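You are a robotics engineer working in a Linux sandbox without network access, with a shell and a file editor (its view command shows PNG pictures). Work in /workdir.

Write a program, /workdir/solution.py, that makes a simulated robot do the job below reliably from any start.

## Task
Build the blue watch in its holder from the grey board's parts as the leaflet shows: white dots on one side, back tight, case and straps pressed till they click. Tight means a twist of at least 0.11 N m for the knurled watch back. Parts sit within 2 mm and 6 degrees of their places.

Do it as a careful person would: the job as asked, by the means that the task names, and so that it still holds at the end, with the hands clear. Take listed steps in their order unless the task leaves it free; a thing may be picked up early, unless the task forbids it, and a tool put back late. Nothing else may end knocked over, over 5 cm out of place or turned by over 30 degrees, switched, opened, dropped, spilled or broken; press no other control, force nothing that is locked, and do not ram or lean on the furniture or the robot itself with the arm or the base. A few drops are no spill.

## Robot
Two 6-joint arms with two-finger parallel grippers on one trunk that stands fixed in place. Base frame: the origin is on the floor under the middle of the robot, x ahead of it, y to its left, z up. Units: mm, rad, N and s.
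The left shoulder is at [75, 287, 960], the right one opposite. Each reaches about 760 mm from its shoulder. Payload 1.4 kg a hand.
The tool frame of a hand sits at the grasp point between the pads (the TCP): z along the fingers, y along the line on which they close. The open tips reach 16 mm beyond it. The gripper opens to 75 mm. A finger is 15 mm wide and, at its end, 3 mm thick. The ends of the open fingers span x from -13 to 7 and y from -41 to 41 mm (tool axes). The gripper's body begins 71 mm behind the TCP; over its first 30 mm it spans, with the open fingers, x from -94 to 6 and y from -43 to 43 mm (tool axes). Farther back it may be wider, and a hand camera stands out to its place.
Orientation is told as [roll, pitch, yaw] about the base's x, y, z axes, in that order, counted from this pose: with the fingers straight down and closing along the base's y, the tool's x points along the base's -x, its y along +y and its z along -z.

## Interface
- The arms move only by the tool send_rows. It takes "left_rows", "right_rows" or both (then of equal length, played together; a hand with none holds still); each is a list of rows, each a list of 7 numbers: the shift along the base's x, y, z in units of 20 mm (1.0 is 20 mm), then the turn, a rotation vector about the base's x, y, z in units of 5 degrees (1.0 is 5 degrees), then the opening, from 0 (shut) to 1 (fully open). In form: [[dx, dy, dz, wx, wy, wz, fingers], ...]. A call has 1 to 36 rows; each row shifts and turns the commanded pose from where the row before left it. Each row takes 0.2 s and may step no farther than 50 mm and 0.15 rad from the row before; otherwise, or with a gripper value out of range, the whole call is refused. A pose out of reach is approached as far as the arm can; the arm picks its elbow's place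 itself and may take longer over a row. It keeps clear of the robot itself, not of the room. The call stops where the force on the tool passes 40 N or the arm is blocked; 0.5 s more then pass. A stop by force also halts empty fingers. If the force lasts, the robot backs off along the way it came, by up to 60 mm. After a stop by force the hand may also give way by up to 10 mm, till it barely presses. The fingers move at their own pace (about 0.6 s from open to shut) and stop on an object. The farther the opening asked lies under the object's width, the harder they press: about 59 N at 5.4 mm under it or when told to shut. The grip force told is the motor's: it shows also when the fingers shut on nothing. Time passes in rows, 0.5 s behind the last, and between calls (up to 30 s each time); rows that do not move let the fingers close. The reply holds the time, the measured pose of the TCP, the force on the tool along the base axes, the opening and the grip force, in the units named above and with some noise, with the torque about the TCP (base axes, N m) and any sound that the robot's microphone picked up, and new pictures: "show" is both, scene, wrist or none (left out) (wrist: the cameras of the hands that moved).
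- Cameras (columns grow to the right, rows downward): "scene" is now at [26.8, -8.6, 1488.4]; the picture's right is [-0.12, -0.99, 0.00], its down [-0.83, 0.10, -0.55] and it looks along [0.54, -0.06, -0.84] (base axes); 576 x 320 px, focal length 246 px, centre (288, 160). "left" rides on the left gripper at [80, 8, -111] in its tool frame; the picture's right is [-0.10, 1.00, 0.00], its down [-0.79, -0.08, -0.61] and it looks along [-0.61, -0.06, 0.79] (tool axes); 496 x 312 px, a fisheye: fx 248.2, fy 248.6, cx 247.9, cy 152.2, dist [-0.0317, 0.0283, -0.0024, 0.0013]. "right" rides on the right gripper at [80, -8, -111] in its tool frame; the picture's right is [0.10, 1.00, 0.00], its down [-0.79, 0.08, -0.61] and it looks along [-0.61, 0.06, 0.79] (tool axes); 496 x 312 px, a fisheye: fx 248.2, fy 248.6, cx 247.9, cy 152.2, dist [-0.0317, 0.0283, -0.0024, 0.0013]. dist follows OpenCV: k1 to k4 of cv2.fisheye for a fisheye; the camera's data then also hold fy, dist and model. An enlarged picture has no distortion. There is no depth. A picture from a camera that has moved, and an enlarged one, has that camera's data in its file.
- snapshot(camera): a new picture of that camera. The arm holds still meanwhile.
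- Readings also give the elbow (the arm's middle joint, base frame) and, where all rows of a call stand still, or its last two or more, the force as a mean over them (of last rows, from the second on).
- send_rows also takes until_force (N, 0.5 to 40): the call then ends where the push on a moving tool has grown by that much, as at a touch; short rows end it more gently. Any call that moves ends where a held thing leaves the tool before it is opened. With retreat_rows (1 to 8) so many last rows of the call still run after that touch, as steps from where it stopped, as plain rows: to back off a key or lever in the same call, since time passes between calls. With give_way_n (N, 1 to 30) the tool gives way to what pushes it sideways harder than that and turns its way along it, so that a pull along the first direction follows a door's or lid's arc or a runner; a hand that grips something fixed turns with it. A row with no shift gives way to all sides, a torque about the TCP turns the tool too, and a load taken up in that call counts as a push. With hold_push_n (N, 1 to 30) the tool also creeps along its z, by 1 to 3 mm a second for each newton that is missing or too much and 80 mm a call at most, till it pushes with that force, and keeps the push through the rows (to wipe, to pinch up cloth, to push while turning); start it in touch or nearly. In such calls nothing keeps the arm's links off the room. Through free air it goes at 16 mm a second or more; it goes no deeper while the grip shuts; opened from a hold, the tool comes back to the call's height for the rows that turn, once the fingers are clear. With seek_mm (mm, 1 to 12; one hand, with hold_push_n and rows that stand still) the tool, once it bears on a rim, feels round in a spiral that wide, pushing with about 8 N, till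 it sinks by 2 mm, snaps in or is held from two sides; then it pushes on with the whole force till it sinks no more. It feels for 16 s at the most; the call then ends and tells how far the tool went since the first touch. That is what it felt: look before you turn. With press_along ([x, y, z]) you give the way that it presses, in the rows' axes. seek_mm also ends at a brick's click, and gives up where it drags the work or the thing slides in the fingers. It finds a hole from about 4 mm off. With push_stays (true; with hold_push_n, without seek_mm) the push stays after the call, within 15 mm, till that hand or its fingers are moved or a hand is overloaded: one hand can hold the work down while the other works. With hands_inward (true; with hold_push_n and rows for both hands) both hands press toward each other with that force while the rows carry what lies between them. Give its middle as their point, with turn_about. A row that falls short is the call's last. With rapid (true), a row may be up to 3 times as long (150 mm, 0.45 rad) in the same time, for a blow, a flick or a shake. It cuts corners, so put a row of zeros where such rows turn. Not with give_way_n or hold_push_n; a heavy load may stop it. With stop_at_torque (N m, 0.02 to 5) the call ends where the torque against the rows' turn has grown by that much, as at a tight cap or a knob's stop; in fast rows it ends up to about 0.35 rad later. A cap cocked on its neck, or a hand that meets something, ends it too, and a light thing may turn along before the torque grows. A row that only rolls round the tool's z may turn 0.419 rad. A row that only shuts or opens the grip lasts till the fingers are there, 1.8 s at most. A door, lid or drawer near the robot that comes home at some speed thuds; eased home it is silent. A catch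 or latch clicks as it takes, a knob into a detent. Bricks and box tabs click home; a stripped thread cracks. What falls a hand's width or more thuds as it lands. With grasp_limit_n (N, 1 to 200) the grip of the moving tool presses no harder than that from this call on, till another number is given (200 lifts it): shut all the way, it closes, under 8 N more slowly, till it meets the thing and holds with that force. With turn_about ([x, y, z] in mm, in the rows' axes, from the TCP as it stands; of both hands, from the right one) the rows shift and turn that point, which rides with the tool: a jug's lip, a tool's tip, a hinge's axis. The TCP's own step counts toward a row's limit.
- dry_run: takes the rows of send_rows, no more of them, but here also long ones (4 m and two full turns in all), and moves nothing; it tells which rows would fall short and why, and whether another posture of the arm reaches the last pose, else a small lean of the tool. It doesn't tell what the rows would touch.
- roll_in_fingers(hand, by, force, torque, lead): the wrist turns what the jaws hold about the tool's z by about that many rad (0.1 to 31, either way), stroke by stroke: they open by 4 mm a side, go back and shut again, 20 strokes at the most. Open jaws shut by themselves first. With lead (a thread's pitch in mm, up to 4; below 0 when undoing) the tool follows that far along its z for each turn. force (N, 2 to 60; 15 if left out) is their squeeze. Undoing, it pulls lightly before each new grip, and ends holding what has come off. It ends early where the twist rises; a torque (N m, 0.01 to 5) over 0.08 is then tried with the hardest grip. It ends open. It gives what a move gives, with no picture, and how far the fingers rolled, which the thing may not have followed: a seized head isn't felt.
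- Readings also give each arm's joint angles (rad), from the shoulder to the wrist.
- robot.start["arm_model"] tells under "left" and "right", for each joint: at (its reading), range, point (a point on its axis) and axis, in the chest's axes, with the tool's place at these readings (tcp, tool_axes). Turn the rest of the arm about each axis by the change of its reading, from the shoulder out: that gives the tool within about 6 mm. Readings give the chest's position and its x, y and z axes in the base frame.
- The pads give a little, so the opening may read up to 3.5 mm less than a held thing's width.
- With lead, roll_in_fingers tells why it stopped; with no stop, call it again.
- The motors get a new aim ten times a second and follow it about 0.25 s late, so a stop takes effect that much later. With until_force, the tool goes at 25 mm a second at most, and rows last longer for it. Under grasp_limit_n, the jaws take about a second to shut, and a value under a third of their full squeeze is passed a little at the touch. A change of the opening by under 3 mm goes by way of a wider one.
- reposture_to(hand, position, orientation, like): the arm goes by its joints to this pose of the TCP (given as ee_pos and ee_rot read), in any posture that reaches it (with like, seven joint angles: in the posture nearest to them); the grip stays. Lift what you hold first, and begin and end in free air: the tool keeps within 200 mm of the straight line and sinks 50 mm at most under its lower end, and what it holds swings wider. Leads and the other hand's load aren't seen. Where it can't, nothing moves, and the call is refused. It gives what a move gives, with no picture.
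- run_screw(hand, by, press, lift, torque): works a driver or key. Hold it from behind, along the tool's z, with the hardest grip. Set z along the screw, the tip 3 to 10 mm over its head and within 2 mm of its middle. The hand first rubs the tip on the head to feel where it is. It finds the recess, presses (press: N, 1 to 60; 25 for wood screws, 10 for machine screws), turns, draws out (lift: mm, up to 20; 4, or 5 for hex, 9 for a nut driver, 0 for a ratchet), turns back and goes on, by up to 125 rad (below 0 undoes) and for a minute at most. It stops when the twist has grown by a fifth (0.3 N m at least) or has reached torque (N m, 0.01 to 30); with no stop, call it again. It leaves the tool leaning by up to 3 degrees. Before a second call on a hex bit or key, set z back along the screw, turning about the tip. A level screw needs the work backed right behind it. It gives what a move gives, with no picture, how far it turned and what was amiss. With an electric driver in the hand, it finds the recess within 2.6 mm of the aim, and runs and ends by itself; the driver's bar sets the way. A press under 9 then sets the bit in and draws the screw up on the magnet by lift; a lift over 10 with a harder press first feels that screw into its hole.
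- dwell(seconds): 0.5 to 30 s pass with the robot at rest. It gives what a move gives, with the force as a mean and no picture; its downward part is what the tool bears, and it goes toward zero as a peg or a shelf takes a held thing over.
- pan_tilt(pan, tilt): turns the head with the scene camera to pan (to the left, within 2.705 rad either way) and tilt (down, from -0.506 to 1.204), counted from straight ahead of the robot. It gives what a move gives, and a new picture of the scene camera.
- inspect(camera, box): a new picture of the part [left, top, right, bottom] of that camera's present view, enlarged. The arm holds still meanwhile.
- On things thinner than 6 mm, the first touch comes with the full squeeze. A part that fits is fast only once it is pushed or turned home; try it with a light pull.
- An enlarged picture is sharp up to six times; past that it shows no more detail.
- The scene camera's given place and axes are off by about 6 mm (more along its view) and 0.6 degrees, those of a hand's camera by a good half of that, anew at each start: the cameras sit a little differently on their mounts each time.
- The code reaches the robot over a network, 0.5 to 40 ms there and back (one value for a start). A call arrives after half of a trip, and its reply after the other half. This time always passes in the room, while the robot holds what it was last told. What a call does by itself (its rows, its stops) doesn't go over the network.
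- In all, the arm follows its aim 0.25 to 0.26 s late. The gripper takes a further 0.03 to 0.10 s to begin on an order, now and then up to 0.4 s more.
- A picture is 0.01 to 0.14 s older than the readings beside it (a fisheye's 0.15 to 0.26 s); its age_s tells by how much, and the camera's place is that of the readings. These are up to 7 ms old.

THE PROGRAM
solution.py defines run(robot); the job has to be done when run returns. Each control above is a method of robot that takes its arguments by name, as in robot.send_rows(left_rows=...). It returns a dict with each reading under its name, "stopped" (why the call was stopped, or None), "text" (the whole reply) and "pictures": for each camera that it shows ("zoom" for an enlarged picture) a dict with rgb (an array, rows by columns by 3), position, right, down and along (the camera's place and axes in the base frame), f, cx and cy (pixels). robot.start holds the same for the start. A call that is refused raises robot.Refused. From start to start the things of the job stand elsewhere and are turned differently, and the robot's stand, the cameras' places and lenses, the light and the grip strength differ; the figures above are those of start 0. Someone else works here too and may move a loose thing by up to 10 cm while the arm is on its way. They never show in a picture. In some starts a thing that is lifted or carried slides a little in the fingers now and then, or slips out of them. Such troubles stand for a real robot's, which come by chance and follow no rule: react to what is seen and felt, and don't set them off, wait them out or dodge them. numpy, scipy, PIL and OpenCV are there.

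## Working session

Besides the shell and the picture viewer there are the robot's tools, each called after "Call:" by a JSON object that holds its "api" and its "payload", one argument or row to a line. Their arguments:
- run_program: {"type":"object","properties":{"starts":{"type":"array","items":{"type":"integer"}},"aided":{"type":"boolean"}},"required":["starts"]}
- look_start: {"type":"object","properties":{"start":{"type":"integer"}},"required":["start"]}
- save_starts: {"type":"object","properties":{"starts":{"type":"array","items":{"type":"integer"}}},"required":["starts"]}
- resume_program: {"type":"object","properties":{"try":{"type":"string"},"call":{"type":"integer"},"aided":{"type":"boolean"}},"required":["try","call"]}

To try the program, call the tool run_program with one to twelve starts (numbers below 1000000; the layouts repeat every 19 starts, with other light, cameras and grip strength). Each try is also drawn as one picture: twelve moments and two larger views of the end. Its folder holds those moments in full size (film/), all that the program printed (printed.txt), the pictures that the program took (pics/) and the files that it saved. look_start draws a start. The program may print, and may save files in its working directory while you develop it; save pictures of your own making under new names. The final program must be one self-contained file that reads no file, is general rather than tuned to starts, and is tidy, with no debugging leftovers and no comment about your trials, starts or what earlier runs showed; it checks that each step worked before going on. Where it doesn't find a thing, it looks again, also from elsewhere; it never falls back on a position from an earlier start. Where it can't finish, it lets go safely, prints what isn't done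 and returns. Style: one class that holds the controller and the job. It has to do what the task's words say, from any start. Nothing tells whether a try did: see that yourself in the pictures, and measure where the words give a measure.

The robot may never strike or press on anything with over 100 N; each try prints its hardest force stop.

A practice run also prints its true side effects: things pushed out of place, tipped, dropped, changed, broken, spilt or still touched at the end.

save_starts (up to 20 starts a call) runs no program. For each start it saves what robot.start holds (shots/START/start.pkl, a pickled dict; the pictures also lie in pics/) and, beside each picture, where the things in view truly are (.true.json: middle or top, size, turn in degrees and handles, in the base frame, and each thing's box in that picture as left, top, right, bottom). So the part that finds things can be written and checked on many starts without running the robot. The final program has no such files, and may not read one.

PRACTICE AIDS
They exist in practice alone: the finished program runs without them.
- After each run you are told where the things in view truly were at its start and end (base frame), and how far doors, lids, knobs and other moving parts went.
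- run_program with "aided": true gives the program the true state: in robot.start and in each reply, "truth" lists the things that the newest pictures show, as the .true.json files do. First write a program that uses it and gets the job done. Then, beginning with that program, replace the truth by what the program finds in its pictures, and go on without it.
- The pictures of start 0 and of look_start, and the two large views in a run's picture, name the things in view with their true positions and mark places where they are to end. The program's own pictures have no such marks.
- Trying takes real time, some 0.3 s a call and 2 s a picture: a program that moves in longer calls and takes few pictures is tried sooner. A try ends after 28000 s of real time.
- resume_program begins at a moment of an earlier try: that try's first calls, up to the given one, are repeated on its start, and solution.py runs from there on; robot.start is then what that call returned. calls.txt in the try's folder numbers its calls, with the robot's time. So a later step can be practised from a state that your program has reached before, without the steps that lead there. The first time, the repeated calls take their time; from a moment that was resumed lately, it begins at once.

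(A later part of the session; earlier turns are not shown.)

```bash
cd /workdir && sed -n 1,520p src/d_job.py
```

```text
# ----------------------------------------------------------------------------------- the job

def part(kind, width, tips, home, seat, entry, play, proud=0.0, press=None, grip=0.0, middle=0.0, turns=range(0, 360, 15)):
    """How a part is handled.

    kind: whether it 'lies' in the open, is 'sunk' in the case, 'clicks' or 'screws' home.
    width: between the fingers. tips: height of the fingertips over its underside. home: its rest
    on the board. seat: its pose in the holder. entry: the height over the seat at which it, or
    the fingers, meet the watch. play: how far off it may be let go. proud: how high it stands
    till it is pressed or screwed home. press: the height, the opening and the angles at which the
    fingertips press it. grip, middle: where along its y the left and the right hand take it. turns: the
    angles from which it can be taken.
    """
    return SimpleNamespace(kind=kind, width=width, tips=tips, home=home and pose((*home, 14)), seat=seat, entry=entry,
                           play=play, proud=proud, press=press, grip=grip, middle=middle, turns=turns)


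STRAP = dict(entry=4.7, play=0.35, proud=1.4, press=(4.4, 13.0, [-90]), grip=-2.5, turns=(90, 270))
PARTS = {
    'bezel': part('lies', 42, 1.0, (55.5, 85), pose((0, 0, 13.44)), entry=3.5, play=0.8),
    'case': part('clicks', 40.3, 6.5, None, pose((0, 0, 15.15)), entry=3.8, play=0.5, proud=1.7, press=(11.9, 35.0, [-90]),
                 turns=[a + b for a in (90, 270) for b in range(-40, 41, 10)]),
    'display': part('sunk', 35, 1.5, (55.5, -85), pose((0, 0, 16.1)), entry=10.6, play=0.45, press=(8.2, 17.0, [-10, -30])),
    'ring': part('sunk', 35, 2.0, (-11.5, 85), pose((0, 0, 20.25)), entry=6.3, play=0.6, press=(4.2, 28.5, [-90])),
    'back': part('screws', 41.8, 2.8, (-11.5, 10), pose((0, 0, 24.71)), entry=6.0, play=0.45, proud=1.1,
                 press=(7.0, 24.0, [-90])),
    'buckle strap': part('clicks', 20, 0.8, (-12, -40), pose((0, -32.5, 21.15)), middle=-34, **STRAP),
    'holed strap': part('clicks', 20, 0.8, (-62, 20), pose((0, 32.5, 21.15), 180), middle=-45, **STRAP),
}
TWIST = 0.2                         # N m asked for the back
STROKE, STROKE_LEAN = 190, -15      # of the hand on the back; this lean puts the wrist right over it
HANDS = {'left': 'holder', 'right': 'board'}                            # what each arm takes its bearings from
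PARKED = {'left': pose((260, 500, 980), 0, -10) @ DOWN, 'right': pose((220, -530, 980), -40, -10) @ DOWN}
GAZES = ((0, 1.05, 330), (-0.4, 1.0, 420), (0.4, 1.0, 420), (0, 0.95, 420))   # pan, tilt and the pixels looked at
TABLE = 780.0
FEET = {'holder': 1.7, 'board': 0.0}                                    # heights of their frames over the table
TABLE_IN_FRONT = 90.0               # from the holder's middle to the table's edge
CARRY_HEIGHT = TABLE + 80           # of the TCP: clear of all that lies about, yet so low that a slip does no harm
RESERVE = 8.0                       # an arm that is nearer to its full stretch follows badly
FULL_OPENING, SPARE = 75.0, 11.0    # the widest opening, and how much wider than a part the fingers go
TOUCH, HARDEST_PRESS = 6.0, 28.0    # N; the first is more than the joints' friction shows
DIRECT = 6.0                        # the cost of a grasp under which the left hand takes a part itself
SWING = np.array([0.05, 0.06, 0.1, 0.1, 0.1, 0.12])                     # how far each joint turns in one row
STICTION = np.array([0.004, 0.009, 0.006, 0.006, 0.006, 0.005])         # how far each joint may trail its command
JOINT_SCATTER = np.array([0.004, 0.002, 0.002, 0.0015, 0.0015, 0.002])  # the first joint also has play
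ARM_DOUBT = np.array([8.0, 8.0, 15.0])                                  # how far off an arm may be, away from its bearings
LYING_FLAT = (10, 10, 0.3, 0.2, 0.2, 10)
HAND_BODY = np.vstack([lattice([-94, -44, 6], [-43, 0, 43], [-71, -101]), lattice([60, 105], [-25, 25], [-90, -130])])


def hand_points(width):
    """Points on the fingers, the gripper's body and its camera."""
    tips = np.vstack([FINGER_SECTIONS[0] + share * (FINGER_SECTIONS[1] - FINGER_SECTIONS[0]) for share in (0, 0.25, 0.5, 1)])
    return np.vstack([*on_fingers(np.vstack([tips, (tips[:2] + tips[2:4]) / 2]), width), HAND_BODY])


def grasp(name, along, turn, lean):
    """The tool's pose on a part. It leans about the line on which the fingers close, one corner lowest."""
    contact = np.clip(0.6 - lean / 4, -3.5, 4.8)
    low_corner = max((6 - contact) * -np.sin(np.radians(lean)), (contact + 4.8) * np.sin(np.radians(lean)))
    return pose((0, along, PARTS[name].tips + low_corner), turn, lean) @ DOWN @ pose((-contact, 0, -16))


def best_change(miss, slopes):
    """The joint change that takes a miss under 1 most surely, given that a joint which moves at all jumps."""
    best = np.inf, None
    for used in lattice(*[(0, 1)] * 6)[1:]:
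        change = np.linalg.lstsq(slopes * used, miss, rcond=None)[0] * used
        scatter = used * (JOINT_SCATTER ** 2 + np.maximum(0.004 - np.abs(change), 0) ** 2)
        left = norm(miss - slopes @ change)
        best = min(best, (left ** 2 + scatter @ (slopes ** 2).sum(0) + 1000 * (left > 0.9), change), key=lambda found: found[0])
    return best[1]


class WatchBuilder:
    """The controller of both arms and the job that they do."""

    def __init__(self, robot):
        self.robot, self.reply = robot, robot.start
        self.errors = {hand: NO_ERROR for hand in HANDS}            # how each tool stands off its readings
        self.mounts = {hand: inv(self.reading(hand)) @ camera_pose(robot.start['pictures'][hand]) for hand in HANDS}
        self.leads = {hand: np.zeros(6) for hand in HANDS}          # where each joint's command lies within its stiction
        self.lags = {hand: np.zeros(6) for hand in HANDS}           # what each joint has fallen behind since it swung free
        self.openings = {hand: FULL_OPENING for hand in HANDS}
        self.scene_picture = robot.start['pictures']['scene']
        self.scene_error = 0.0                                      # how far the scene camera sits off along its view
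        self.gazes = list(GAZES)                                    # the likeliest first
        self.edge = None                                            # x of the table's front edge
        self.places = {}                                            # poses of the things that lie about
        self.built = {}                                             # the parts put into the holder, and how each lies off its seat
        self.case_shift = np.eye(4)                                 # how the case lies off its seat
        self.held = None                                            # the hand, its part and that part's pose in it
        self.misses = []                                            # tool poses at which a grip has failed
        self.todo = list(PARTS)
        self.clicked = False                                        # whether the first of these was heard to click home

    # ---- moving

    def call(self, control, **arguments):
        reply = getattr(self.robot, control)(**arguments)
        if self.todo and PARTS[self.todo[0]].kind == 'clicks' and any(word in str(reply.get('heard')) for word in ('snap', 'click')):
            self.clicked = True
            self.built.setdefault(self.todo[0], np.eye(4))
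        if control != 'inspect':
            self.reply = reply
        return reply

    def reading(self, hand):
        """The tool's pose as read. The joint angles tell its turn more finely than its own reading does."""
        side, angles = 1 if hand == 'right' else -1, np.delete(self.reply[hand + '_joint angles'], 2)
        tool = forward(hand, (angles - (0, 0, 0, 0, np.pi / 2, 0)) * (side, 1, 1, 1, -side, -side))
        tool[:3, 3] = self.reply[hand + '_ee_pos']
        return tool

    def joints(self, hand):
        return inverse(hand, self.reading(hand))[0]

    def joints_for(self, hand, tool):
        return inverse(hand, tool, self.errors[hand], RESERVE)[0]

    def tool(self, hand, q=None):
        """The tool's true pose as reckoned, now or at other joint angles."""
        return forward(hand, self.joints(hand) if q is None else q, self.errors[hand])

    def push(self, hand):
        """The force with which the tool bears down."""
        return self.reply[hand + '_wrist_force'][2]

    def touching(self, hand):
        return norm(np.multiply(self.reply[hand + '_wrist_force'], (0.7, 0.7, 1))) > TOUCH

    def correct(self, hand, change):
        """Takes up that the tool truly stands off its reckoned pose by a change."""
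        q, true = self.joints(hand), change @ self.tool(hand)
        self.errors[hand] = least_squares(lambda error: difference(true, forward(hand, q, error)), self.errors[hand], method='lm').x

    def send(self, hand, steps, **feeling):
        """Sends steps (shifts and rotation vectors) as rows, and raises if they fail or the held part is lost."""
        rows = [[*(step[:3] / 20), *(np.degrees(step[3:]) / 5), self.openings[hand] / FULL_OPENING] for step in steps]
        for first in range(0, len(rows), 36):
            self.call('send_rows', show='none', **{hand + '_rows': np.array(rows[first:first + 36]).tolist()}, **feeling)
            stop = self.reply['stopped']
            if stop:
                self.lags[hand] = np.zeros(6)
            if self.held and self.held.hand == hand and self.reply[hand + '_width'] < PARTS[self.held.name].width - 8:
                name, self.held = self.held.name, None
                raise RuntimeError(f'the {name} slipped out of the {hand} hand')
            if stop and not feeling and (self.held or 'left the tool' not in stop):
                raise RuntimeError(f'the {hand} arm was {stop}')

    def follow(self, hand, path, pace=25.0, still=2, **feeling):
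        """Moves through joint angles. The command keeps the lead over the arm that it has now."""
        steps, last = [], forward(hand, self.joints(hand))
        for q in path:
            goal = forward(hand, q)
            step = difference(goal, last)
            count = int(max(norm(step[:3]) / pace, norm(step[3:]) / 0.13)) + 1
            steps, last = steps + [step / count] * count, goal
        self.send(hand, steps + [np.zeros(6)] * still, **feeling)
        if not self.reply['stopped']:
            trail = path[-1] - self.joints(hand)
            self.leads[hand] = np.clip(self.leads[hand] + trail, -STICTION, STICTION)
            self.lags[hand] = self.lags[hand] + trail

    def move(self, hand, goal, pace=25.0, still=2):
        self.follow(hand, [self.joints_for(hand, goal)], pace, still)

    def relax(self, hand):
        """Takes back what the command has run ahead of an arm that bears on something."""
        if self.push(hand) > TOUCH / 2 or self.touching(hand):
            self.follow(hand, [self.joints(hand) - self.lags[hand]], pace=10, still=1)

    def rise(self, hand, height):
        """Goes straight up till the TCP is at least at a height."""
        self.relax(hand)
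        start = self.tool(hand)
        for _ in range(4):
            if self.tool(hand)[2, 3] > height - 4:
                return
            self.move(hand, raised(start, height - start[2, 3]), pace=12, still=1)

    def travel(self, hand, goal):
        """Rises clear of the things, swings over by the joints and sinks to the goal."""
        self.rise(hand, CARRY_HEIGHT)
        q0, q1 = self.joints(hand), self.joints_for(hand, raised(goal, max(CARRY_HEIGHT - goal[2, 3], 0)))
        start, above = self.tool(hand), self.tool(hand, q1)
        path = []
        for share in np.linspace(0, 1, int((np.abs(q1 - q0) / SWING).max()) + 2)[1:]:
            between = self.tool(hand, q0 + share * (q1 - q0))
            lowest = start[2, 3] + share * (above[2, 3] - start[2, 3])
            path.append(self.joints_for(hand, self.clear_of_leaflet(raised(between, max(lowest - between[2, 3], 0)))))
        self.follow(hand, path + [q1])
        self.lags[hand] = np.zeros(6)
        self.settle(hand, above, 3, 4)
        if above[2, 3] > goal[2, 3] + 1:
            self.settle(hand, goal, 2.5, 2.5)

    def clear_of_leaflet(self, tool):
        """A pose drawn back toward the robot as far as keeps the hand well away from the standing leaflet."""
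        if 'leaflet' not in self.places:
            return tool
        points = apply(inv(self.places['leaflet']) @ tool, hand_points(FULL_OPENING))
        beside = np.maximum(np.abs(points[:, 1]) - SHAPES['leaflet'].high[1] - 35, 0)
        return pose((-1.2 * max((65 - points[:, 2] - 2.5 * beside).max(), 0), 0, 0)) @ tool

    def settle(self, hand, goal, sideways, upright, degrees=1.5, point=(0, 0, 16), above=0.0, floor=0.0, tries=25):
        """Corrects the command until a point of the tool rests within the tolerances of its goal.

        The joints stick and then jump, so each step moves only those that promise a gain. With a
        height above, the point stops that much short, on the arc by which the shoulder alone
        would bring it down to the goal. Where the point dips under a floor or the hand touches
        something, it is left there.
        """
        at = pose(point)
        scale = 1 / np.r_[sideways, sideways, upright, np.radians(degrees) * np.ones(3)]
        for count in range(tries + 1):
            q = self.joints(hand)
            now = self.tool(hand) @ at
            slopes = np.array([difference(self.tool(hand, q + step) @ at, now) * 1000 for step in np.eye(6) / 1000]).T
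            miss = difference(goal @ at, now)
            if above:
                arc = slopes[:, 1] / slopes[2, 1] - np.eye(6)[2]
                miss, slopes = miss - arc * miss[2] + np.eye(6)[2] * above, slopes - np.outer(arc, slopes[2])
            miss, slopes = miss * scale, slopes * scale[:, None]
            there = max(norm(miss[:2]), abs(miss[2]), norm(miss[3:])) < 1
            if there or count == tries or count and now[2, 3] < floor or self.touching(hand):
                return there
            change = best_change(miss, slopes)
            if np.abs(change).max() > 0.06:
                change = self.joints_for(hand, raised(goal, above)) - q
            way, lead = np.sign(change), self.leads[hand]
            slack = np.maximum(0.6 * STICTION - way * lead, 0)
            self.follow(hand, [q + way * (slack + np.maximum(np.abs(change) - 0.003, 0.0015))], pace=8, still=1)

    def set_fingers(self, hand, opening):
        self.openings[hand] = opening
        self.send(hand, [np.zeros(6)] * 3)

    def park(self, hand):
        if norm(self.tool(hand)[:3, 3] - PARKED[hand][:3, 3]) > 30:
            self.rise(hand, CARRY_HEIGHT + 40)
            self.travel(hand, PARKED[hand])

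    # ---- looking

    def scene_view(self, centre, width):
        """The scene camera's enlarged picture, so many of its pixels wide, around a point."""
        whole = self.scene_picture
        size = np.array(whole['rgb'].shape[1::-1])
< truncated lines 251-265 >
...'], whole['cy']]) + whole['f'] * aside - extent / 2, 0, size - extent)
        picture = self.call('inspect', camera=hand, box=np.r_[corner, corner + extent].tolist())['pictures']['zoom']
        view = make_view(picture, camera, 5)
        if masked:
            mask_fingers(view, tool, self.reply[hand + '_width'])
        return view

    def seat(self, name):
        """Where a part belongs: the bezel and the case in the holder, the others on the case as it lies."""
        return self.places['holder'] @ (np.eye(4) if name == 'bezel' else self.case_shift) @ PARTS[name].seat

    def things(self, without=()):
        """The shapes and poses of all that lies on the table or in the holder."""
        poses = {**self.places, **{name: self.seat(name) @ shift for name, shift in self.built.items()}}
        return [(SHAPES[name], where) for name, where in poses.items() if name not in without]

    def hiding(self, where, *names):
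        """The parts, other than the named ones, that may hide a thing at a pose."""
        others = [(thing, place) for thing, place in self.things((*names, 'board', 'leaflet', 'holder'))
                  if norm(place[:2, 3] - where[:2, 3]) < 150]
        if self.held and self.held.name not in names:
            others.append((SHAPES[self.held.name], self.tool(self.held.hand) @ self.held.pose))
        return others

    def find_plate(self, name, view, centre):
        """The pose and the score of the holder or the board, at the height that its size in the picture tells."""
        guesses = [pose(centre + (0, 0, FEET[name]), yaw) for yaw in range(0, 360, 6)]
        rough = levelled(search([view], SHAPES[name], guesses, (200, 400), LYING_FLAT, tries=4)[0])
        close, findings = self.scene_view(rough[:3, 3], SHAPES[name].high[0] + 80), []
        for flip in (0, 180):
            guesses = [at_height(close, rough, rough[2, 3] + z) @ pose(yaw=flip + yaw) for z in spread(18, 9) for yaw in spread(9, 1.5)]
            findings.append(search([close], SHAPES[name], guesses, 15, (10, 10, 20, 1, 1, 10), tries=2))
        return better(*findings)

    def survey(self):
        """Finds the holder, the board and the leaflet with the scene camera, and how far off that camera sits."""
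        for hand in HANDS:
            self.park(hand)
        for _ in GAZES:
            pan, tilt, width = self.gazes[0]
            self.scene_picture = self.call('pan_tilt', pan=pan, tilt=tilt)['pictures']['scene']
            centre = apply(pose(yaw=np.degrees(pan)), np.array([[520, 0, TABLE]]))[0]
            view = self.scene_view(centre, width)
            found = {name: self.find_plate(name, view, centre) for name in FEET}
            if min(score for _, score in found.values()) > 1.5:
                break
            self.gazes.append(self.gazes.pop(0))
        else:
            raise RuntimeError('the holder and the board are not to be seen')
        error = np.mean([TABLE + FEET[name] - where[2, 3] for name, (where, _) in found.items()]) / view.camera[2, 2]
        shift = pose(error * view.camera[:3, 2])
        self.scene_error, view.camera = self.scene_error + error, shift @ view.camera
        for name, (where, _) in found.items():
            self.places[name] = at_height(view, shift @ where, TABLE + FEET[name])
        holder = self.places['holder'][:3, 3]
        guesses = [pose(holder + (90, 90, 0), yaw, -54) for yaw in spread(24, 4)]
        self.places['leaflet'] = search([view], SHAPES['leaflet'], guesses, (100, 200), (10, 10, 0.3, 2, 2, 10))[0]
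        self.edge = self.edge or holder[0] - TABLE_IN_FRONT

    def ground(self, place):
        """The height of what lies under a place: the table, the board or the holder's plate."""
        for name in FEET:
            plate, (x, y, _) = SHAPES[name].solids[0], apply(inv(self.places[name]), np.array([place], float))[0]
            if abs(x) < plate.high[0] and abs(y) < plate.high[1]:
                return TABLE + FEET[name] + plate.high[2]
        return TABLE

    def align(self, hand, view, known, where):
        """Corrects an arm's reckoned pose, and a view of its camera, by where a known thing was seen."""
        self.correct(hand, known @ inv(where))
        view.camera = known @ inv(where) @ view.camera

    def register(self, hand, view, reach, turn=0):
        """Takes an arm's bearings from its camera's view of the holder or the board; tells if it saw it."""
        thing, known, leans = SHAPES[HANDS[hand]], self.places[HANDS[hand]], spread(0.8 * turn, 4)
        guesses = [known @ pose((0, 0, z), yaw, pitch, roll)
                   for z in spread(reach / 4, 5 + turn) for yaw in spread(turn, 2.5) for pitch in leans for roll in leans]
        where, score = search([view], thing, guesses, reach, (reach,) * 3 + (turn + 1,) * 3, self.hiding(known), 2 + int(turn / 2))
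        if score > 1.3:
            self.align(hand, view, known, where)
        return score > 1.3

    def register_past_strap(self, name, view, reach):
        """As register, where a strap and the fingers hide much of the holder: the watch in it then counts too."""
        known, strap = self.places['holder'], [(SHAPES[name], self.tool('left') @ self.held.pose if self.held else self.seat(name))]
        watch = joined(view, [(SHAPES['holder'], known), *self.things((*self.places, 'display', 'ring', name))])
        if reach > 5:
            where, score = search([view], watch, [raised(known, z) for z in spread(3, 1)], reach, (2, 2, 1, 0.5, 0.5, 0.5), strap, 4, 0.6)
        else:
            where, score = search([view], watch, [known], reach, (2, 2, 0.15, 0.2, 0.2, 0.5), strap, 1, 0.6)
        if score > 0.5:
            self.align('left', view, known, where)
        return score > 0.5

    def overlook(self, hand):
        """Brings a hand's camera high over the holder or the board."""
        centre = self.places[HANDS[hand]][:3, 3]
        yaw = -60 if hand == 'left' else np.degrees(np.arctan2(*(centre - ARM_BASE[hand])[1::-1]))
        self.travel(hand, pose(centre + (0, 0, 120), yaw) @ pose((-45, 0, 0), pitch=-20) @ DOWN)

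    def calibrate(self, hand):
        """Learns where a hand's camera sits against its fingers, and where the arm truly is."""
        self.errors[hand], self.openings[hand] = NO_ERROR, 45.0
        self.overlook(hand)
        for aside in (30, -60, 30):
            tool = self.tool(hand)
            view = self.hand_view(hand, apply(tool, np.array([[0, 0, 2]]))[0], 42, masked=False)
            shift, score = finger_shift(view, tool, self.reply[hand + '_width'])
            if score > 0.55:
                self.mounts[hand] = pose(shift) @ self.mounts[hand]
                break
            self.travel(hand, pose((0, aside, 0)) @ tool)
        else:
            raise RuntimeError(f'the {hand} fingers are not to be seen')
        for turn in (5, 9):
            if self.register(hand, self.hand_view(hand, self.places[HANDS[hand]][:3, 3], 190), 40, turn):
                return self.park(hand)
        raise RuntimeError(f'the {hand} camera does not find the {HANDS[hand]}')

    def table_views(self):
        """Pictures of the table with their middles: first from the scene camera, then from each hand."""
        board = self.places['board'][:3, 3]
        for aside in (0, 300, -250):
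            yield self.scene_view(board + (0, aside, 0), 192), board + (0, aside, 0)
        for hand, name in HANDS.items():
            self.overlook(hand)
            view = self.hand_view(hand, self.places[name][:3, 3], 250)
            self.park(hand)
            yield view, np.r_[board[0], self.places[name][1, 3], TABLE]

    def spot_near(self, name, view, guess, reach):
        """Notes a part's pose if a picture shows it lying near a guess."""
        where, score = search([view], SHAPES[name], [guess], reach, LYING_FLAT, tries=1)
        if score > SHAPES[name].sure - 0.25:
            self.places[name] = levelled(where)

    def spot_on_rests(self):
        """Notes the parts that lie on their rests on the board, and forgets where the others were."""
        view = self.scene_view(self.places['board'][:3, 3], 192)
        for name, spec in PARTS.items():
            self.places.pop(name, None)
            if spec.home is not None and name not in self.built:
                self.spot_near(name, view, self.places['board'] @ spec.home, 8)

    def spot(self, name):
        """Looks for a part anywhere on the table in front of the board's far edge."""
        thing, best = SHAPES[name], (None, 0.0)
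        for view, middle in self.table_views():
            for other, place in self.things(('board', 'leaflet', 'holder')):
                if other.paints[0][1] == thing.paints[0][1]:
                    mask(view, place, other.edges[:, :3])
            guesses = [pose(middle + (-10, 0, 3), yaw) for yaw in (range(0, 360, 10) if thing.turns else [0])]
            where, score = search([view], thing, guesses, (155, 290), LYING_FLAT, tries=5)
            best = better(best, (at_height(view, where, self.ground(where[:3, 3])), score))
            if score > thing.sure:
                break
        if best[1] > 1.0:
            self.places[name] = best[0]

    def see(self, hand, name, reach):
        """Measures a lying part with a hand's camera. One that lies flat also tells the arm where it is."""
        thing, known = SHAPES[name], self.places[name]
        others = self.hiding(known, name)
        views = [self.hand_view(hand, apply(known, (thing.low + thing.high)[None] / 2)[0], thing.size / 2 + reach + 5)]
        yaws = spread(0.6 * reach, 5) if thing.turns else [0]
        guesses = [known @ pose((0, 0, z), yaw) for z in spread(reach / 3, 3) for yaw in yaws]
        where, score = search(views, thing, guesses, reach, (5, 5, 5, 3, 3, 5), others)
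        if score < 1.65:
            guesses = [levelled(known) @ pose((0, 0, z), yaw, pitch, roll) for z in (-6, 0, 6) for yaw in yaws
                       for pitch in spread(12, 12) for roll in spread(12, 12)]
            where, score = better((where, score), search(views, thing, guesses, reach, (5, 5, 5, 8, 8, 5), others, 6))
        if score < 1.15:
            raise RuntimeError(f'the {name} is not where it was')
        if tilt_of(where) < 3.5:
            shift = pose(np.clip((known - where)[:3, 3], -ARM_DOUBT, ARM_DOUBT))
            self.correct(hand, shift)
            where = shift @ levelled(where)
        self.places[name] = where

    def see_held(self, view):
        """Measures the pose of the held part in the fingers; tells if it saw it."""
        thing, tool = SHAPES[self.held.name], self.tool(self.held.hand)
        known = tool @ self.held.pose
        where, score = search([view], thing, [known], 2.5, (2, 2, 2, 2, 2, 2), tries=1)
        if score < 1.3:
            pivot = tool @ pose((0, 0, 14))
            guesses = [pivot @ pose((0, 0, z), pitch=lean) @ inv(pivot) @ known for z in spread(4, 2) for lean in spread(20, 5)]
            where, score = better((where, score), search([view], thing, guesses, 10, (3, 3, 3, 4, 4, 4)))
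        if score > 0.9:
            self.held.pose = inv(tool) @ where
        return score > 0.9

    def see_watch(self, name, reach):
        """Looks at a part's seat, and measures the holder, the case in it and a held part in that one picture."""
        centre = (self.seat(name) + self.seat('case'))[:3, 3] / 2
        if self.held:
            centre[2] = (self.tool('left') @ self.held.pose)[2, 3] - 4
        view = self.hand_view('left', centre, 62)
        crowded = 'strap' in name and self.reply['left_width'] < 25
        if not (crowded and self.register_past_strap(name, view, reach) or self.register('left', view, reach)):
            raise RuntimeError('the holder is not where it was')
        if self.held and not self.see_held(view):
            raise RuntimeError(f'the {name} does not sit in the fingers as it should')
        if 'case' in self.built and name != 'case' and not crowded:
            self.see_case(view, closed='strap' in name)
        return view

    def see_case(self, view, closed):
        """Measures how the case lies in the holder, where it has some play."""
        seat = self.places['holder'] @ PARTS['case'].seat
        thing, left_out = (SHAPES['closed case'], ('case', 'back')) if closed else (SHAPES['case'], ('case',))
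        where, score = search([view], thing, [seat], 3 if closed else 2, (1, 1, 0.2, 0.15, 0.15, 1), self.hiding(seat, *left_out), 1)
        if score < 0.7 and self.reply['left_width'] > 45:
            raise RuntimeError('the case has left its seat')
        self.case_shift = flattened(inv(self.places['holder']) @ where)

    # ---- planning

    def strain(self, hand, tools):
        """A cost for each tool pose that grows toward the end of the arm's reach and of the wrist's range."""
        cost = 0
        for height in (0, 30):
            q, spare = inverse(hand, raised(tools, height), self.errors[hand])
            room = (WRIST_LIMITS - np.abs(q[..., 3:])).min(-1)
            cost = np.maximum(cost, np.where((spare < RESERVE) | (room < 0.05), np.inf,
                                             6 * ramp(spare, 35, RESERVE) ** 2 + 12 * ramp(spare, 2 * RESERVE, RESERVE) ** 2
                                             + 4 * ramp(room, 0.3, 0.05) ** 2))
        return cost

    def clearance(self, points, without):
        """For each set of points, the least distance to the things."""
        least = np.full(points.shape[:-2], np.inf)
        for thing, where in self.things(without):
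            local = apply(inv(where), points)
            near = (np.maximum(thing.low - local, local - thing.high).max(-1) < 30).any(-1)
            least[near] = np.minimum(least[near], distance(thing.solids, local[near]).min(-1))
        return least

    def crowding(self, name, tools):
        """A cost for how near the open hand comes to other things on its way down to each pose."""
        points = apply(tools, hand_points(PARTS[name].width + SPARE)) + (0, 0, 3)
        return (30 * ramp(self.clearance(points, (name,)), 2, -3) + 2 * ramp(self.clearance(points + (0, 0, 8), (name,)), 9, 2)
                + 10 * ramp(self.clearance(points[:, -len(HAND_BODY):], ()), 25, 0))

    def at_seat(self, name, turns):
        """Poses of the left tool on a seated part, turned against the holder by some angles, and their costs."""
        ways = lattice(np.array(turns) - yaw_of(PARTS[name].seat), range(0, -26, -5))
        tools = np.array([grasp(name, PARTS[name].grip, *way) for way in ways])
        return tools, (ways[:, 1] / 20) ** 2 + self.strain('left', self.seat(name) @ tools)

    def grasps(self, hand, name):
        """The ways in which a hand can hold a part, as poses of the tool on it, and their costs."""
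        spec = PARTS[name]
        if hand == 'right':
            ways = lattice(spec.turns, range(-35, 26, 5))
            return np.array([grasp(name, spec.middle, *way) for way in ways]), (ways[:, 1] / 20) ** 2
```

```bash
cd /workdir && sed -n 248,268p src/d_job.py; echo ......; sed -n 520,840p src/d_job.py
```

```text
        """The scene camera's enlarged picture, so many of its pixels wide, around a point."""
        whole = self.scene_picture
        size = np.array(whole['rgb'].shape[1::-1])
        x, y, z = apply(inv(camera_pose(whole)), np.array([centre], float))[0]
        extent = size * width / size[0]
        corner = np.clip(np.array([whole['cx'], whole['cy']]) + whole['f'] * np.array([x, y]) / z - extent / 2, 0, size - extent)
        picture = self.call('inspect', camera='scene', box=np.r_[corner, corner + extent].tolist())['pictures']['zoom']
        return make_view(picture, camera_pose(picture) @ pose((0, 0, self.scene_error)), 15)

    def hand_view(self, hand, centre, radius, masked=True):
        """A hand camera's enlarged picture of a ball around a point."""
        whole, tool = self.robot.start['pictures'][hand], self.tool(hand)
        camera = tool @ self.mounts[hand]
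        size = np.array(whole['rgb'].shape[1::-1])
        ray = apply(inv(camera), np.array([centre], float))[0]
        aside = ray[:2] / norm(ray[:2]) * np.arctan2(norm(ray[:2]), ray[2])
        extent = np.clip(2 * whole['f'] * np.arctan(radius / norm(ray)), size[0] / 6, size[1])
        corner = np.clip(np.array([whole['cx'], whole['cy']]) + whole['f'] * aside - extent / 2, 0, size - extent)
        picture = self.call('inspect', camera=hand, box=np.r_[corner, corner + extent].tolist())['pictures']['zoom']
        view = make_view(picture, camera, 5)
        if masked:
......
            return np.array([grasp(name, spec.middle, *way) for way in ways]), (ways[:, 1] / 20) ** 2
        tools, cost = self.at_seat(name, [-90])
        turns = [0] if SHAPES[name].turns else spec.turns
        return np.vstack([pose(yaw=turn) @ tools for turn in turns]), np.tile(cost, len(turns))

    def relays(self, name):
        """Free poses for a part on the table, and what it costs to get it from each into the left hand."""
        rows = lattice(self.edge + np.array([22, 30, 45, 65, 90]), [self.places['board'][1, 3] - 210, *spread(180, 20)],
                       range(0, 360, 15))
        spots = np.array([pose((x, y, TABLE), yaw) for x, y, yaw in rows]) @ pose((0, -PARTS[name].middle, 0))
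        outline = apply(spots, thinned(SHAPES[name].edges[:, :3], 80))
        room, brink = self.clearance(outline, (name,)), outline[..., 0].min(-1) - self.edge
        free = (room > 11) & (brink > 0)
        spots, cost = spots[free], (4 * ramp(room, 30, 11) ** 2 + 4 * ramp(brink, 20, 0) ** 2)[free]
        tools, grasp_cost = self.grasps('left', name)
        direct = cost + (grasp_cost + self.strain('left', spots[:, None] @ tools)).min(1)
        tools, grasp_cost = self.grasps('right', name)
        strain = self.strain('right', spots[:, None] @ tools)
        regrasped = cost + 8 + (grasp_cost + strain + (strain + direct[:, None]).min(0)).min(1)
        return spots, np.minimum(np.minimum(direct, regrasped), cost + 60)

    def plan(self, hand, name):
        """The best grasp on a part where it lies, and its cost."""
        tools, cost = self.grasps(hand, name)
        goals = self.places[name] @ tools
        cost = cost + self.strain(hand, goals) + self.crowding(name, goals)
        for missed in self.misses:
            cost += 12 * (np.abs(goals[:, :3, 1] @ missed[:3, 1]) > 0.94) * (norm(goals[:, :3, 3] - missed[:3, 3], axis=1) < 20)
        if hand == 'right' and cost.min() < np.inf:
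            tools, cost = tools[cost < np.inf], cost[cost < np.inf]
            spots, onward = self.relays(name)
            cost += (onward[:, None] + self.strain(hand, spots[:, None] @ tools)).min(0)
        return tools[cost.argmin()], cost.min()

    # ---- handling

    def grip(self, hand, name, goal):
        """Shuts the fingers if the hand has got near enough to its goal, and tells whether they hold a loose part."""
        miss = (goal - self.tool(hand))[:3, 3]
        self.relax(hand)
        if norm(miss[:2]) < 5 and abs(miss[2]) < 5:
            self.set_fingers(hand, 0.0)
            if abs(self.reply[hand + '_width'] - PARTS[name].width + 1.5) < 3 and not self.clicked:
                return True
            self.let_go(hand, name)
        return False

    def take(self, hand, name):
        """Grips a lying part and lifts it."""
        self.openings[hand], bearings = PARTS[name].width + SPARE, self.errors[hand]
        tool, cost = self.plan(hand, name)
        if cost == np.inf:
            raise RuntimeError(f'the {hand} hand cannot get at the {name}')
        self.travel(hand, raised(self.places[name] @ tool, 45))
        self.see(hand, name, 25)
        closer, cost = self.plan(hand, name)
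        tool = closer if cost < np.inf else tool
        self.travel(hand, raised(self.places[name] @ tool, 14))
        self.see(hand, name, 8)
        goal = self.places[name] @ tool
        self.settle(hand, raised(goal, 4), 1.2, 2)
        self.settle(hand, goal, 1.0, 0.8)
        if not self.grip(hand, name, goal):
            self.misses.append(goal)
            raise RuntimeError(f'the {hand} hand missed the {name}')
        where = inv(self.tool(hand)) @ self.places.pop(name)
        centred = pose((0, -where[1, 3], 0)) @ where
        if not SHAPES[name].turns:
            centred = centred @ pose(yaw=yaw_of(inv(centred) @ DOWN) + 90)
        self.held = SimpleNamespace(hand=hand, name=name, pose=centred)
        self.rise(hand, CARRY_HEIGHT)
        self.errors[hand] = bearings

    def let_go(self, hand, name):
        self.held = None
        self.set_fingers(hand, PARTS[name].width + SPARE - 2)

    def put_down(self):
        """Sets the held part on the table, feeling for it, and takes the hand out of the way."""
        hand, name = self.held.hand, self.held.name
        spots, cost = self.relays(name)
        tools = spots @ inv(self.held.pose)
        spot = spots[(cost + self.strain(hand, tools) + self.crowding(name, tools)).argmin()]
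        self.travel(hand, raised(spot, 30) @ inv(self.held.pose))
        self.see_held(self.hand_view(hand, (self.tool(hand) @ self.held.pose)[:3, 3], SHAPES[name].size))
        self.settle(hand, raised(spot, 12) @ inv(self.held.pose), 2, 3)
        for _ in range(8):
            before = self.tool(hand)
            self.move(hand, raised(before, -5), pace=3, still=1)
            if before[2, 3] - self.tool(hand)[2, 3] < 2 and self.push(hand) > 0.6 * TOUCH:
                break
        self.relax(hand)
        where = self.tool(hand) @ self.held.pose
        self.let_go(hand, name)
        self.places[name] = raised(flattened(where), TABLE)
        self.park(hand)
        self.spot_near(name, self.scene_view(spot[:3, 3], 40 + SHAPES[name].size * 1.4), self.places[name], 15)
        self.correct(hand, pose(np.clip((self.places[name] - where)[:3, 3], -ARM_DOUBT, ARM_DOUBT)))

    def fetch(self, name):
        """Gets a part into the left hand, by way of the right one where that is needed."""
        if name not in self.places:
            raise RuntimeError(f'the {name} is not to be seen')
        for _ in range(3):
            cost = self.plan('left', name)[1]
            if cost < DIRECT or cost < self.plan('right', name)[1] + 8:
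                break
            self.park('left')
            self.take('right', name)
            self.put_down()
        self.take('left', name)

    # ---- building

    def entry(self):
        """The height over its seat at which the held part, or the fingers around it, meet the watch."""
        spec = PARTS[self.held.name]
        tips = apply(inv(self.held.pose), on_fingers(FINGER_SECTIONS[0], spec.width))[..., 2].min()
        if tips < -3.5:
            raise RuntimeError(f'the {self.held.name} has slid in the fingers')
        return spec.entry + (max(0.3 - tips, 0) if spec.kind == 'sunk' else 0)

    def aim(self, name):
        """Brings the held part to rest just over what guides it into its seat."""
        spec, gap = PARTS[name], 2.3
        degrees = np.array([2.3, 2.3, 1.8 if SHAPES[name].turns else 10])
        catching = self.seat(name)[2, 3] + spec.entry - 1 if spec.kind == 'screws' else 0.0    # a thread takes hold down there
        self.see_watch(name, 15)
        for count in range(12):
            play, height = spec.play + 0.06 * count, self.entry() + gap
            limits = (0.8 * play, 1.3, degrees) if count else (1.2, 1.5, 0.8)
            goal = raised(self.seat(name), height if count else height + 1) @ inv(self.held.pose)
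            if not self.settle('left', goal, *limits, self.held.pose[:3, 3], floor=catching, tries=12):
                gap = min(gap + 0.4, 3.5)
            self.see_watch(name, 5)
            where = self.tool('left') @ self.held.pose
            miss = difference(where, self.seat(name))
            aimed = norm(miss[:2]) < play and miss[2] < height + 2.2 and norm(np.degrees(miss[3:]) / degrees) < 1.1
            if aimed or self.clicked or where[2, 3] < catching and norm(miss[:2]) < 2.5:
                return
            if self.touching('left'):
                self.rise('left', self.tool('left')[2, 3] + 10)
        raise RuntimeError(f'the {name} does not come to rest over its seat')

    def drop_in(self, name):
        """Lets the held part go over its seat, even after a mishap there: it may have caught on the watch."""
        held = self.held
        self.travel('left', raised(self.seat(name), PARTS[name].entry + 14) @ inv(held.pose))
        try:
            self.aim(name)
        except RuntimeError:
            miss = difference(self.tool('left') @ held.pose, self.seat(name))
            if not self.clicked and (norm(miss[:2]) > 4 or miss[2] > PARTS[name].entry + 6):
                raise
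        self.relax('left')
        self.let_go('left', name)
        self.built[name] = np.eye(4)

    def examine(self, name):
        """Looks from two sides at a part that was put in, and tells its pose."""
        thing, spec, views = SHAPES[name], PARTS[name], []
        self.rise('left', CARRY_HEIGHT)
        self.openings['left'] = 65.0
        for yaw, back in ((-20, 35), (-90, 0)):
            over = self.places['holder'] @ pose(spec.seat[:3, 3] * (1, 0.5, 0) + (0, 0, 62), yaw)
            self.travel('left', over @ pose((-back, 0, 0), pitch=-5) @ DOWN)
            views.append(self.see_watch(name, 12))
        seat = self.seat(name)
        others, yaws = self.hiding(seat, name), spread(20, 10) if thing.turns and spec.kind == 'sunk' else [0]
        guesses = [seat @ pose((0, 0, z), yaw) for z in {0.0, spec.proud} for yaw in yaws]
        seated, score = search(views, thing, guesses, 1.5, (1, 1, 1, 1, 1, 2), others, 1)
        if self.clicked:
            return seated
        guesses = [seat @ pose((0, 0, z), yaw, pitch, roll)
                   for z in (2, 5, 8) for yaw in yaws for pitch in spread(8, 8) for roll in spread(8, 8)]
        where, score = better((seated, score + 0.03), search(views, thing, guesses, 8, (2, 2, 2, 4, 4, 4), others))
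        if score < 1.15:
            del self.built[name]
            raise RuntimeError(f'the {name} is not to be seen in the holder')
        return where

    def in_seat(self, name, where, fastened, count):
        """Whether a part lies in its seat, ready to be fastened if it needs that. Less is asked with each attempt."""
        spec, miss = PARTS[name], difference(where, self.seat(name))
        if spec.kind == 'sunk':
            limits = np.array([1.9, 0.75, 1.7, 1.8]) + count * np.array([0, 0.02, 0.05, 0.3])
        else:
            limits = (1.9, spec.proud + (2.2 if spec.kind == 'clicks' and not fastened else 1.2), 3.4, 5)
        return all(np.array([norm(miss[:2]), miss[2], tilt_of(where), abs(np.degrees(miss[5]))]) < limits)

    def press(self, name, height, force):
        """Presses with the fingertips on a part that stands so high over its seat, up to a force or a click.

        Only the shoulder turns, which leaves the other joints stuck where they were aimed.
        """
        spec = PARTS[name]
        top, self.openings['left'], turns = spec.press
        tools, cost = self.at_seat(name, turns)
        tool = raised(tools[cost.argmin()], top + height - spec.tips)
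        self.travel('left', raised(self.seat(name) @ tool, 9))
        for reach in (12, 5):
            self.see_watch(name, reach)
            self.settle('left', self.seat(name) @ tool, 0.6, 2, above=4)
        for _ in range(28):
            if self.clicked or self.push('left') > force:
                break
            self.follow('left', [self.joints('left') + (0, 0.008, 0, 0, 0, 0)], still=1)

    def nudge(self, name, where, force):
        """Presses on a part that lies askew in the case, and rubs it toward its low side or turns it true."""
        miss, downhill = difference(where, self.seat(name)), where[:2, 2]
        self.press(name, miss[2] + 10 * norm(downhill), force)
        start, centre = self.tool('left'), pose(where[:3, 3])
        if tilt_of(where) > 1.7:
            change = pose((*(5 * downhill / norm(downhill)), 0))
        else:
            change = pose((*-miss[:2], 0), -np.degrees(miss[5]) - np.sign(miss[5]) * SHAPES[name].turns)
        for _ in range(9 if tilt_of(where) > 1.7 else 2):
            self.move('left', centre @ change @ inv(centre) @ start, pace=1.5, still=1)
            if (self.tool('left') @ inv(start) @ centre - centre)[:2, 3] @ change[:2, 3] > 15:
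                break

    def stroke(self):
        """Grips the back and turns it, bearing down on it, till the twist rises; tells the angle turned."""
        bearing = np.degrees(np.arctan2(*(self.seat('back')[:3, 3] - ARM_BASE['left'])[1::-1]))
        tool = pose((0, 0, 3.6), bearing + STROKE / 2 - yaw_of(self.seat('back')), STROKE_LEAN) @ DOWN @ pose((-1.5, 0, -16))
        self.openings['left'] = PARTS['back'].width + SPARE
        self.travel('left', raised(self.seat('back') @ tool, 14))
        self.see_watch('back', 12)
        self.settle('left', raised(self.seat('back') @ tool, 3), 1, 1.5)
        self.see_watch('back', 5)
        self.settle('left', self.seat('back') @ tool, 0.7, 0.8, 1.0)
        if not self.grip('left', 'back', self.seat('back') @ tool):
            raise RuntimeError('the left hand missed the back')
        start, centre = self.tool('left'), pose(self.seat('back')[:3, 3])
        path = [self.joints_for('left', centre @ pose(yaw=-turn) @ inv(centre) @ start) for turn in np.linspace(0, STROKE, 34)]
        self.follow('left', path, still=1, hold_push_n=3, press_along=[0, 0, -1], stop_at_torque=TWIST)
        turned, stop = (yaw_of(start @ inv(self.tool('left'))) + 60) % 360 - 60, str(self.reply['stopped'])
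        self.openings['left'] = PARTS['back'].width + SPARE
        self.move('left', raised(self.tool('left'), 20), pace=5)
        return turned if 'torque' in stop else STROKE

    def screw(self):
        """Turns the back till the twist has ended two strokes running at their start, or till the fingers must be slipping."""
        turns = []
        while sum(turns) < 7 * STROKE and len(turns) < 14 and (len(turns) < 2 or turns[-2] > 15 or turns[-1] > 6):
            turns.append(self.stroke())

    def mount(self, name):
        """Does one step of the leaflet, going on from where an earlier attempt at it ended."""
        spec, fastened = PARTS[name], False
        for count in range(9):
            if name not in self.built:
                self.fetch(name)
                self.drop_in(name)
                fastened = False
            where = self.examine(name)
            right, miss = self.clicked or self.in_seat(name, where, fastened, count), difference(where, self.seat(name))
            if right and name == 'case':
                self.case_shift = flattened(inv(self.places['holder']) @ where)
            if right and 'strap' in name:
                self.built[name] = flattened(inv(self.seat(name)) @ where)
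            if self.clicked or right and (not spec.proud or fastened and miss[2] < 0.2 + 0.07 * count):
                return
            if right and spec.kind == 'clicks':
                self.press(name, max(miss[2], spec.proud), HARDEST_PRESS)
            elif right:
                self.screw()
            elif spec.kind in ('sunk', 'screws') and norm(miss[:2]) < 6:
                self.nudge(name, where, 4 + 2 * (count % 3))
            else:
                del self.built[name]
                self.places[name] = where
            fastened = right
            self.relax('left')
        raise RuntimeError(f'the {name} does not go home')

    def take_stock(self):
        """Frees the hands, and finds the things and the arms' true poses anew."""
        self.survey()
        if self.held:
            self.put_down()
        for hand in HANDS:
            self.calibrate(hand)
        self.spot_on_rests()
        for name in PARTS:
            if name not in self.built and name not in self.places:
                self.spot(name)

    def withdraw(self):
        """Puts down what is still held and takes both hands away."""
        for _ in range(3):
            try:
                if self.held:
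                    self.put_down()
                for hand in HANDS:
                    self.park(hand)
                return
            except (RuntimeError, self.robot.Refused) as mishap:
                print(f'While withdrawing, {mishap}.')

    def build(self):
        for _ in range(10):
            try:
                self.take_stock()
                while self.todo:
                    self.mount(self.todo[0])
                    self.todo, self.clicked = self.todo[1:], False
                break
            except (RuntimeError, self.robot.Refused) as mishap:
                print(f'Looking again, since {mishap}.')
        self.withdraw()
        print(f'Not done: {", ".join(self.todo)}.' if self.todo else 'The watch is built.')


def run(robot):
    WatchBuilder(robot).build()
```

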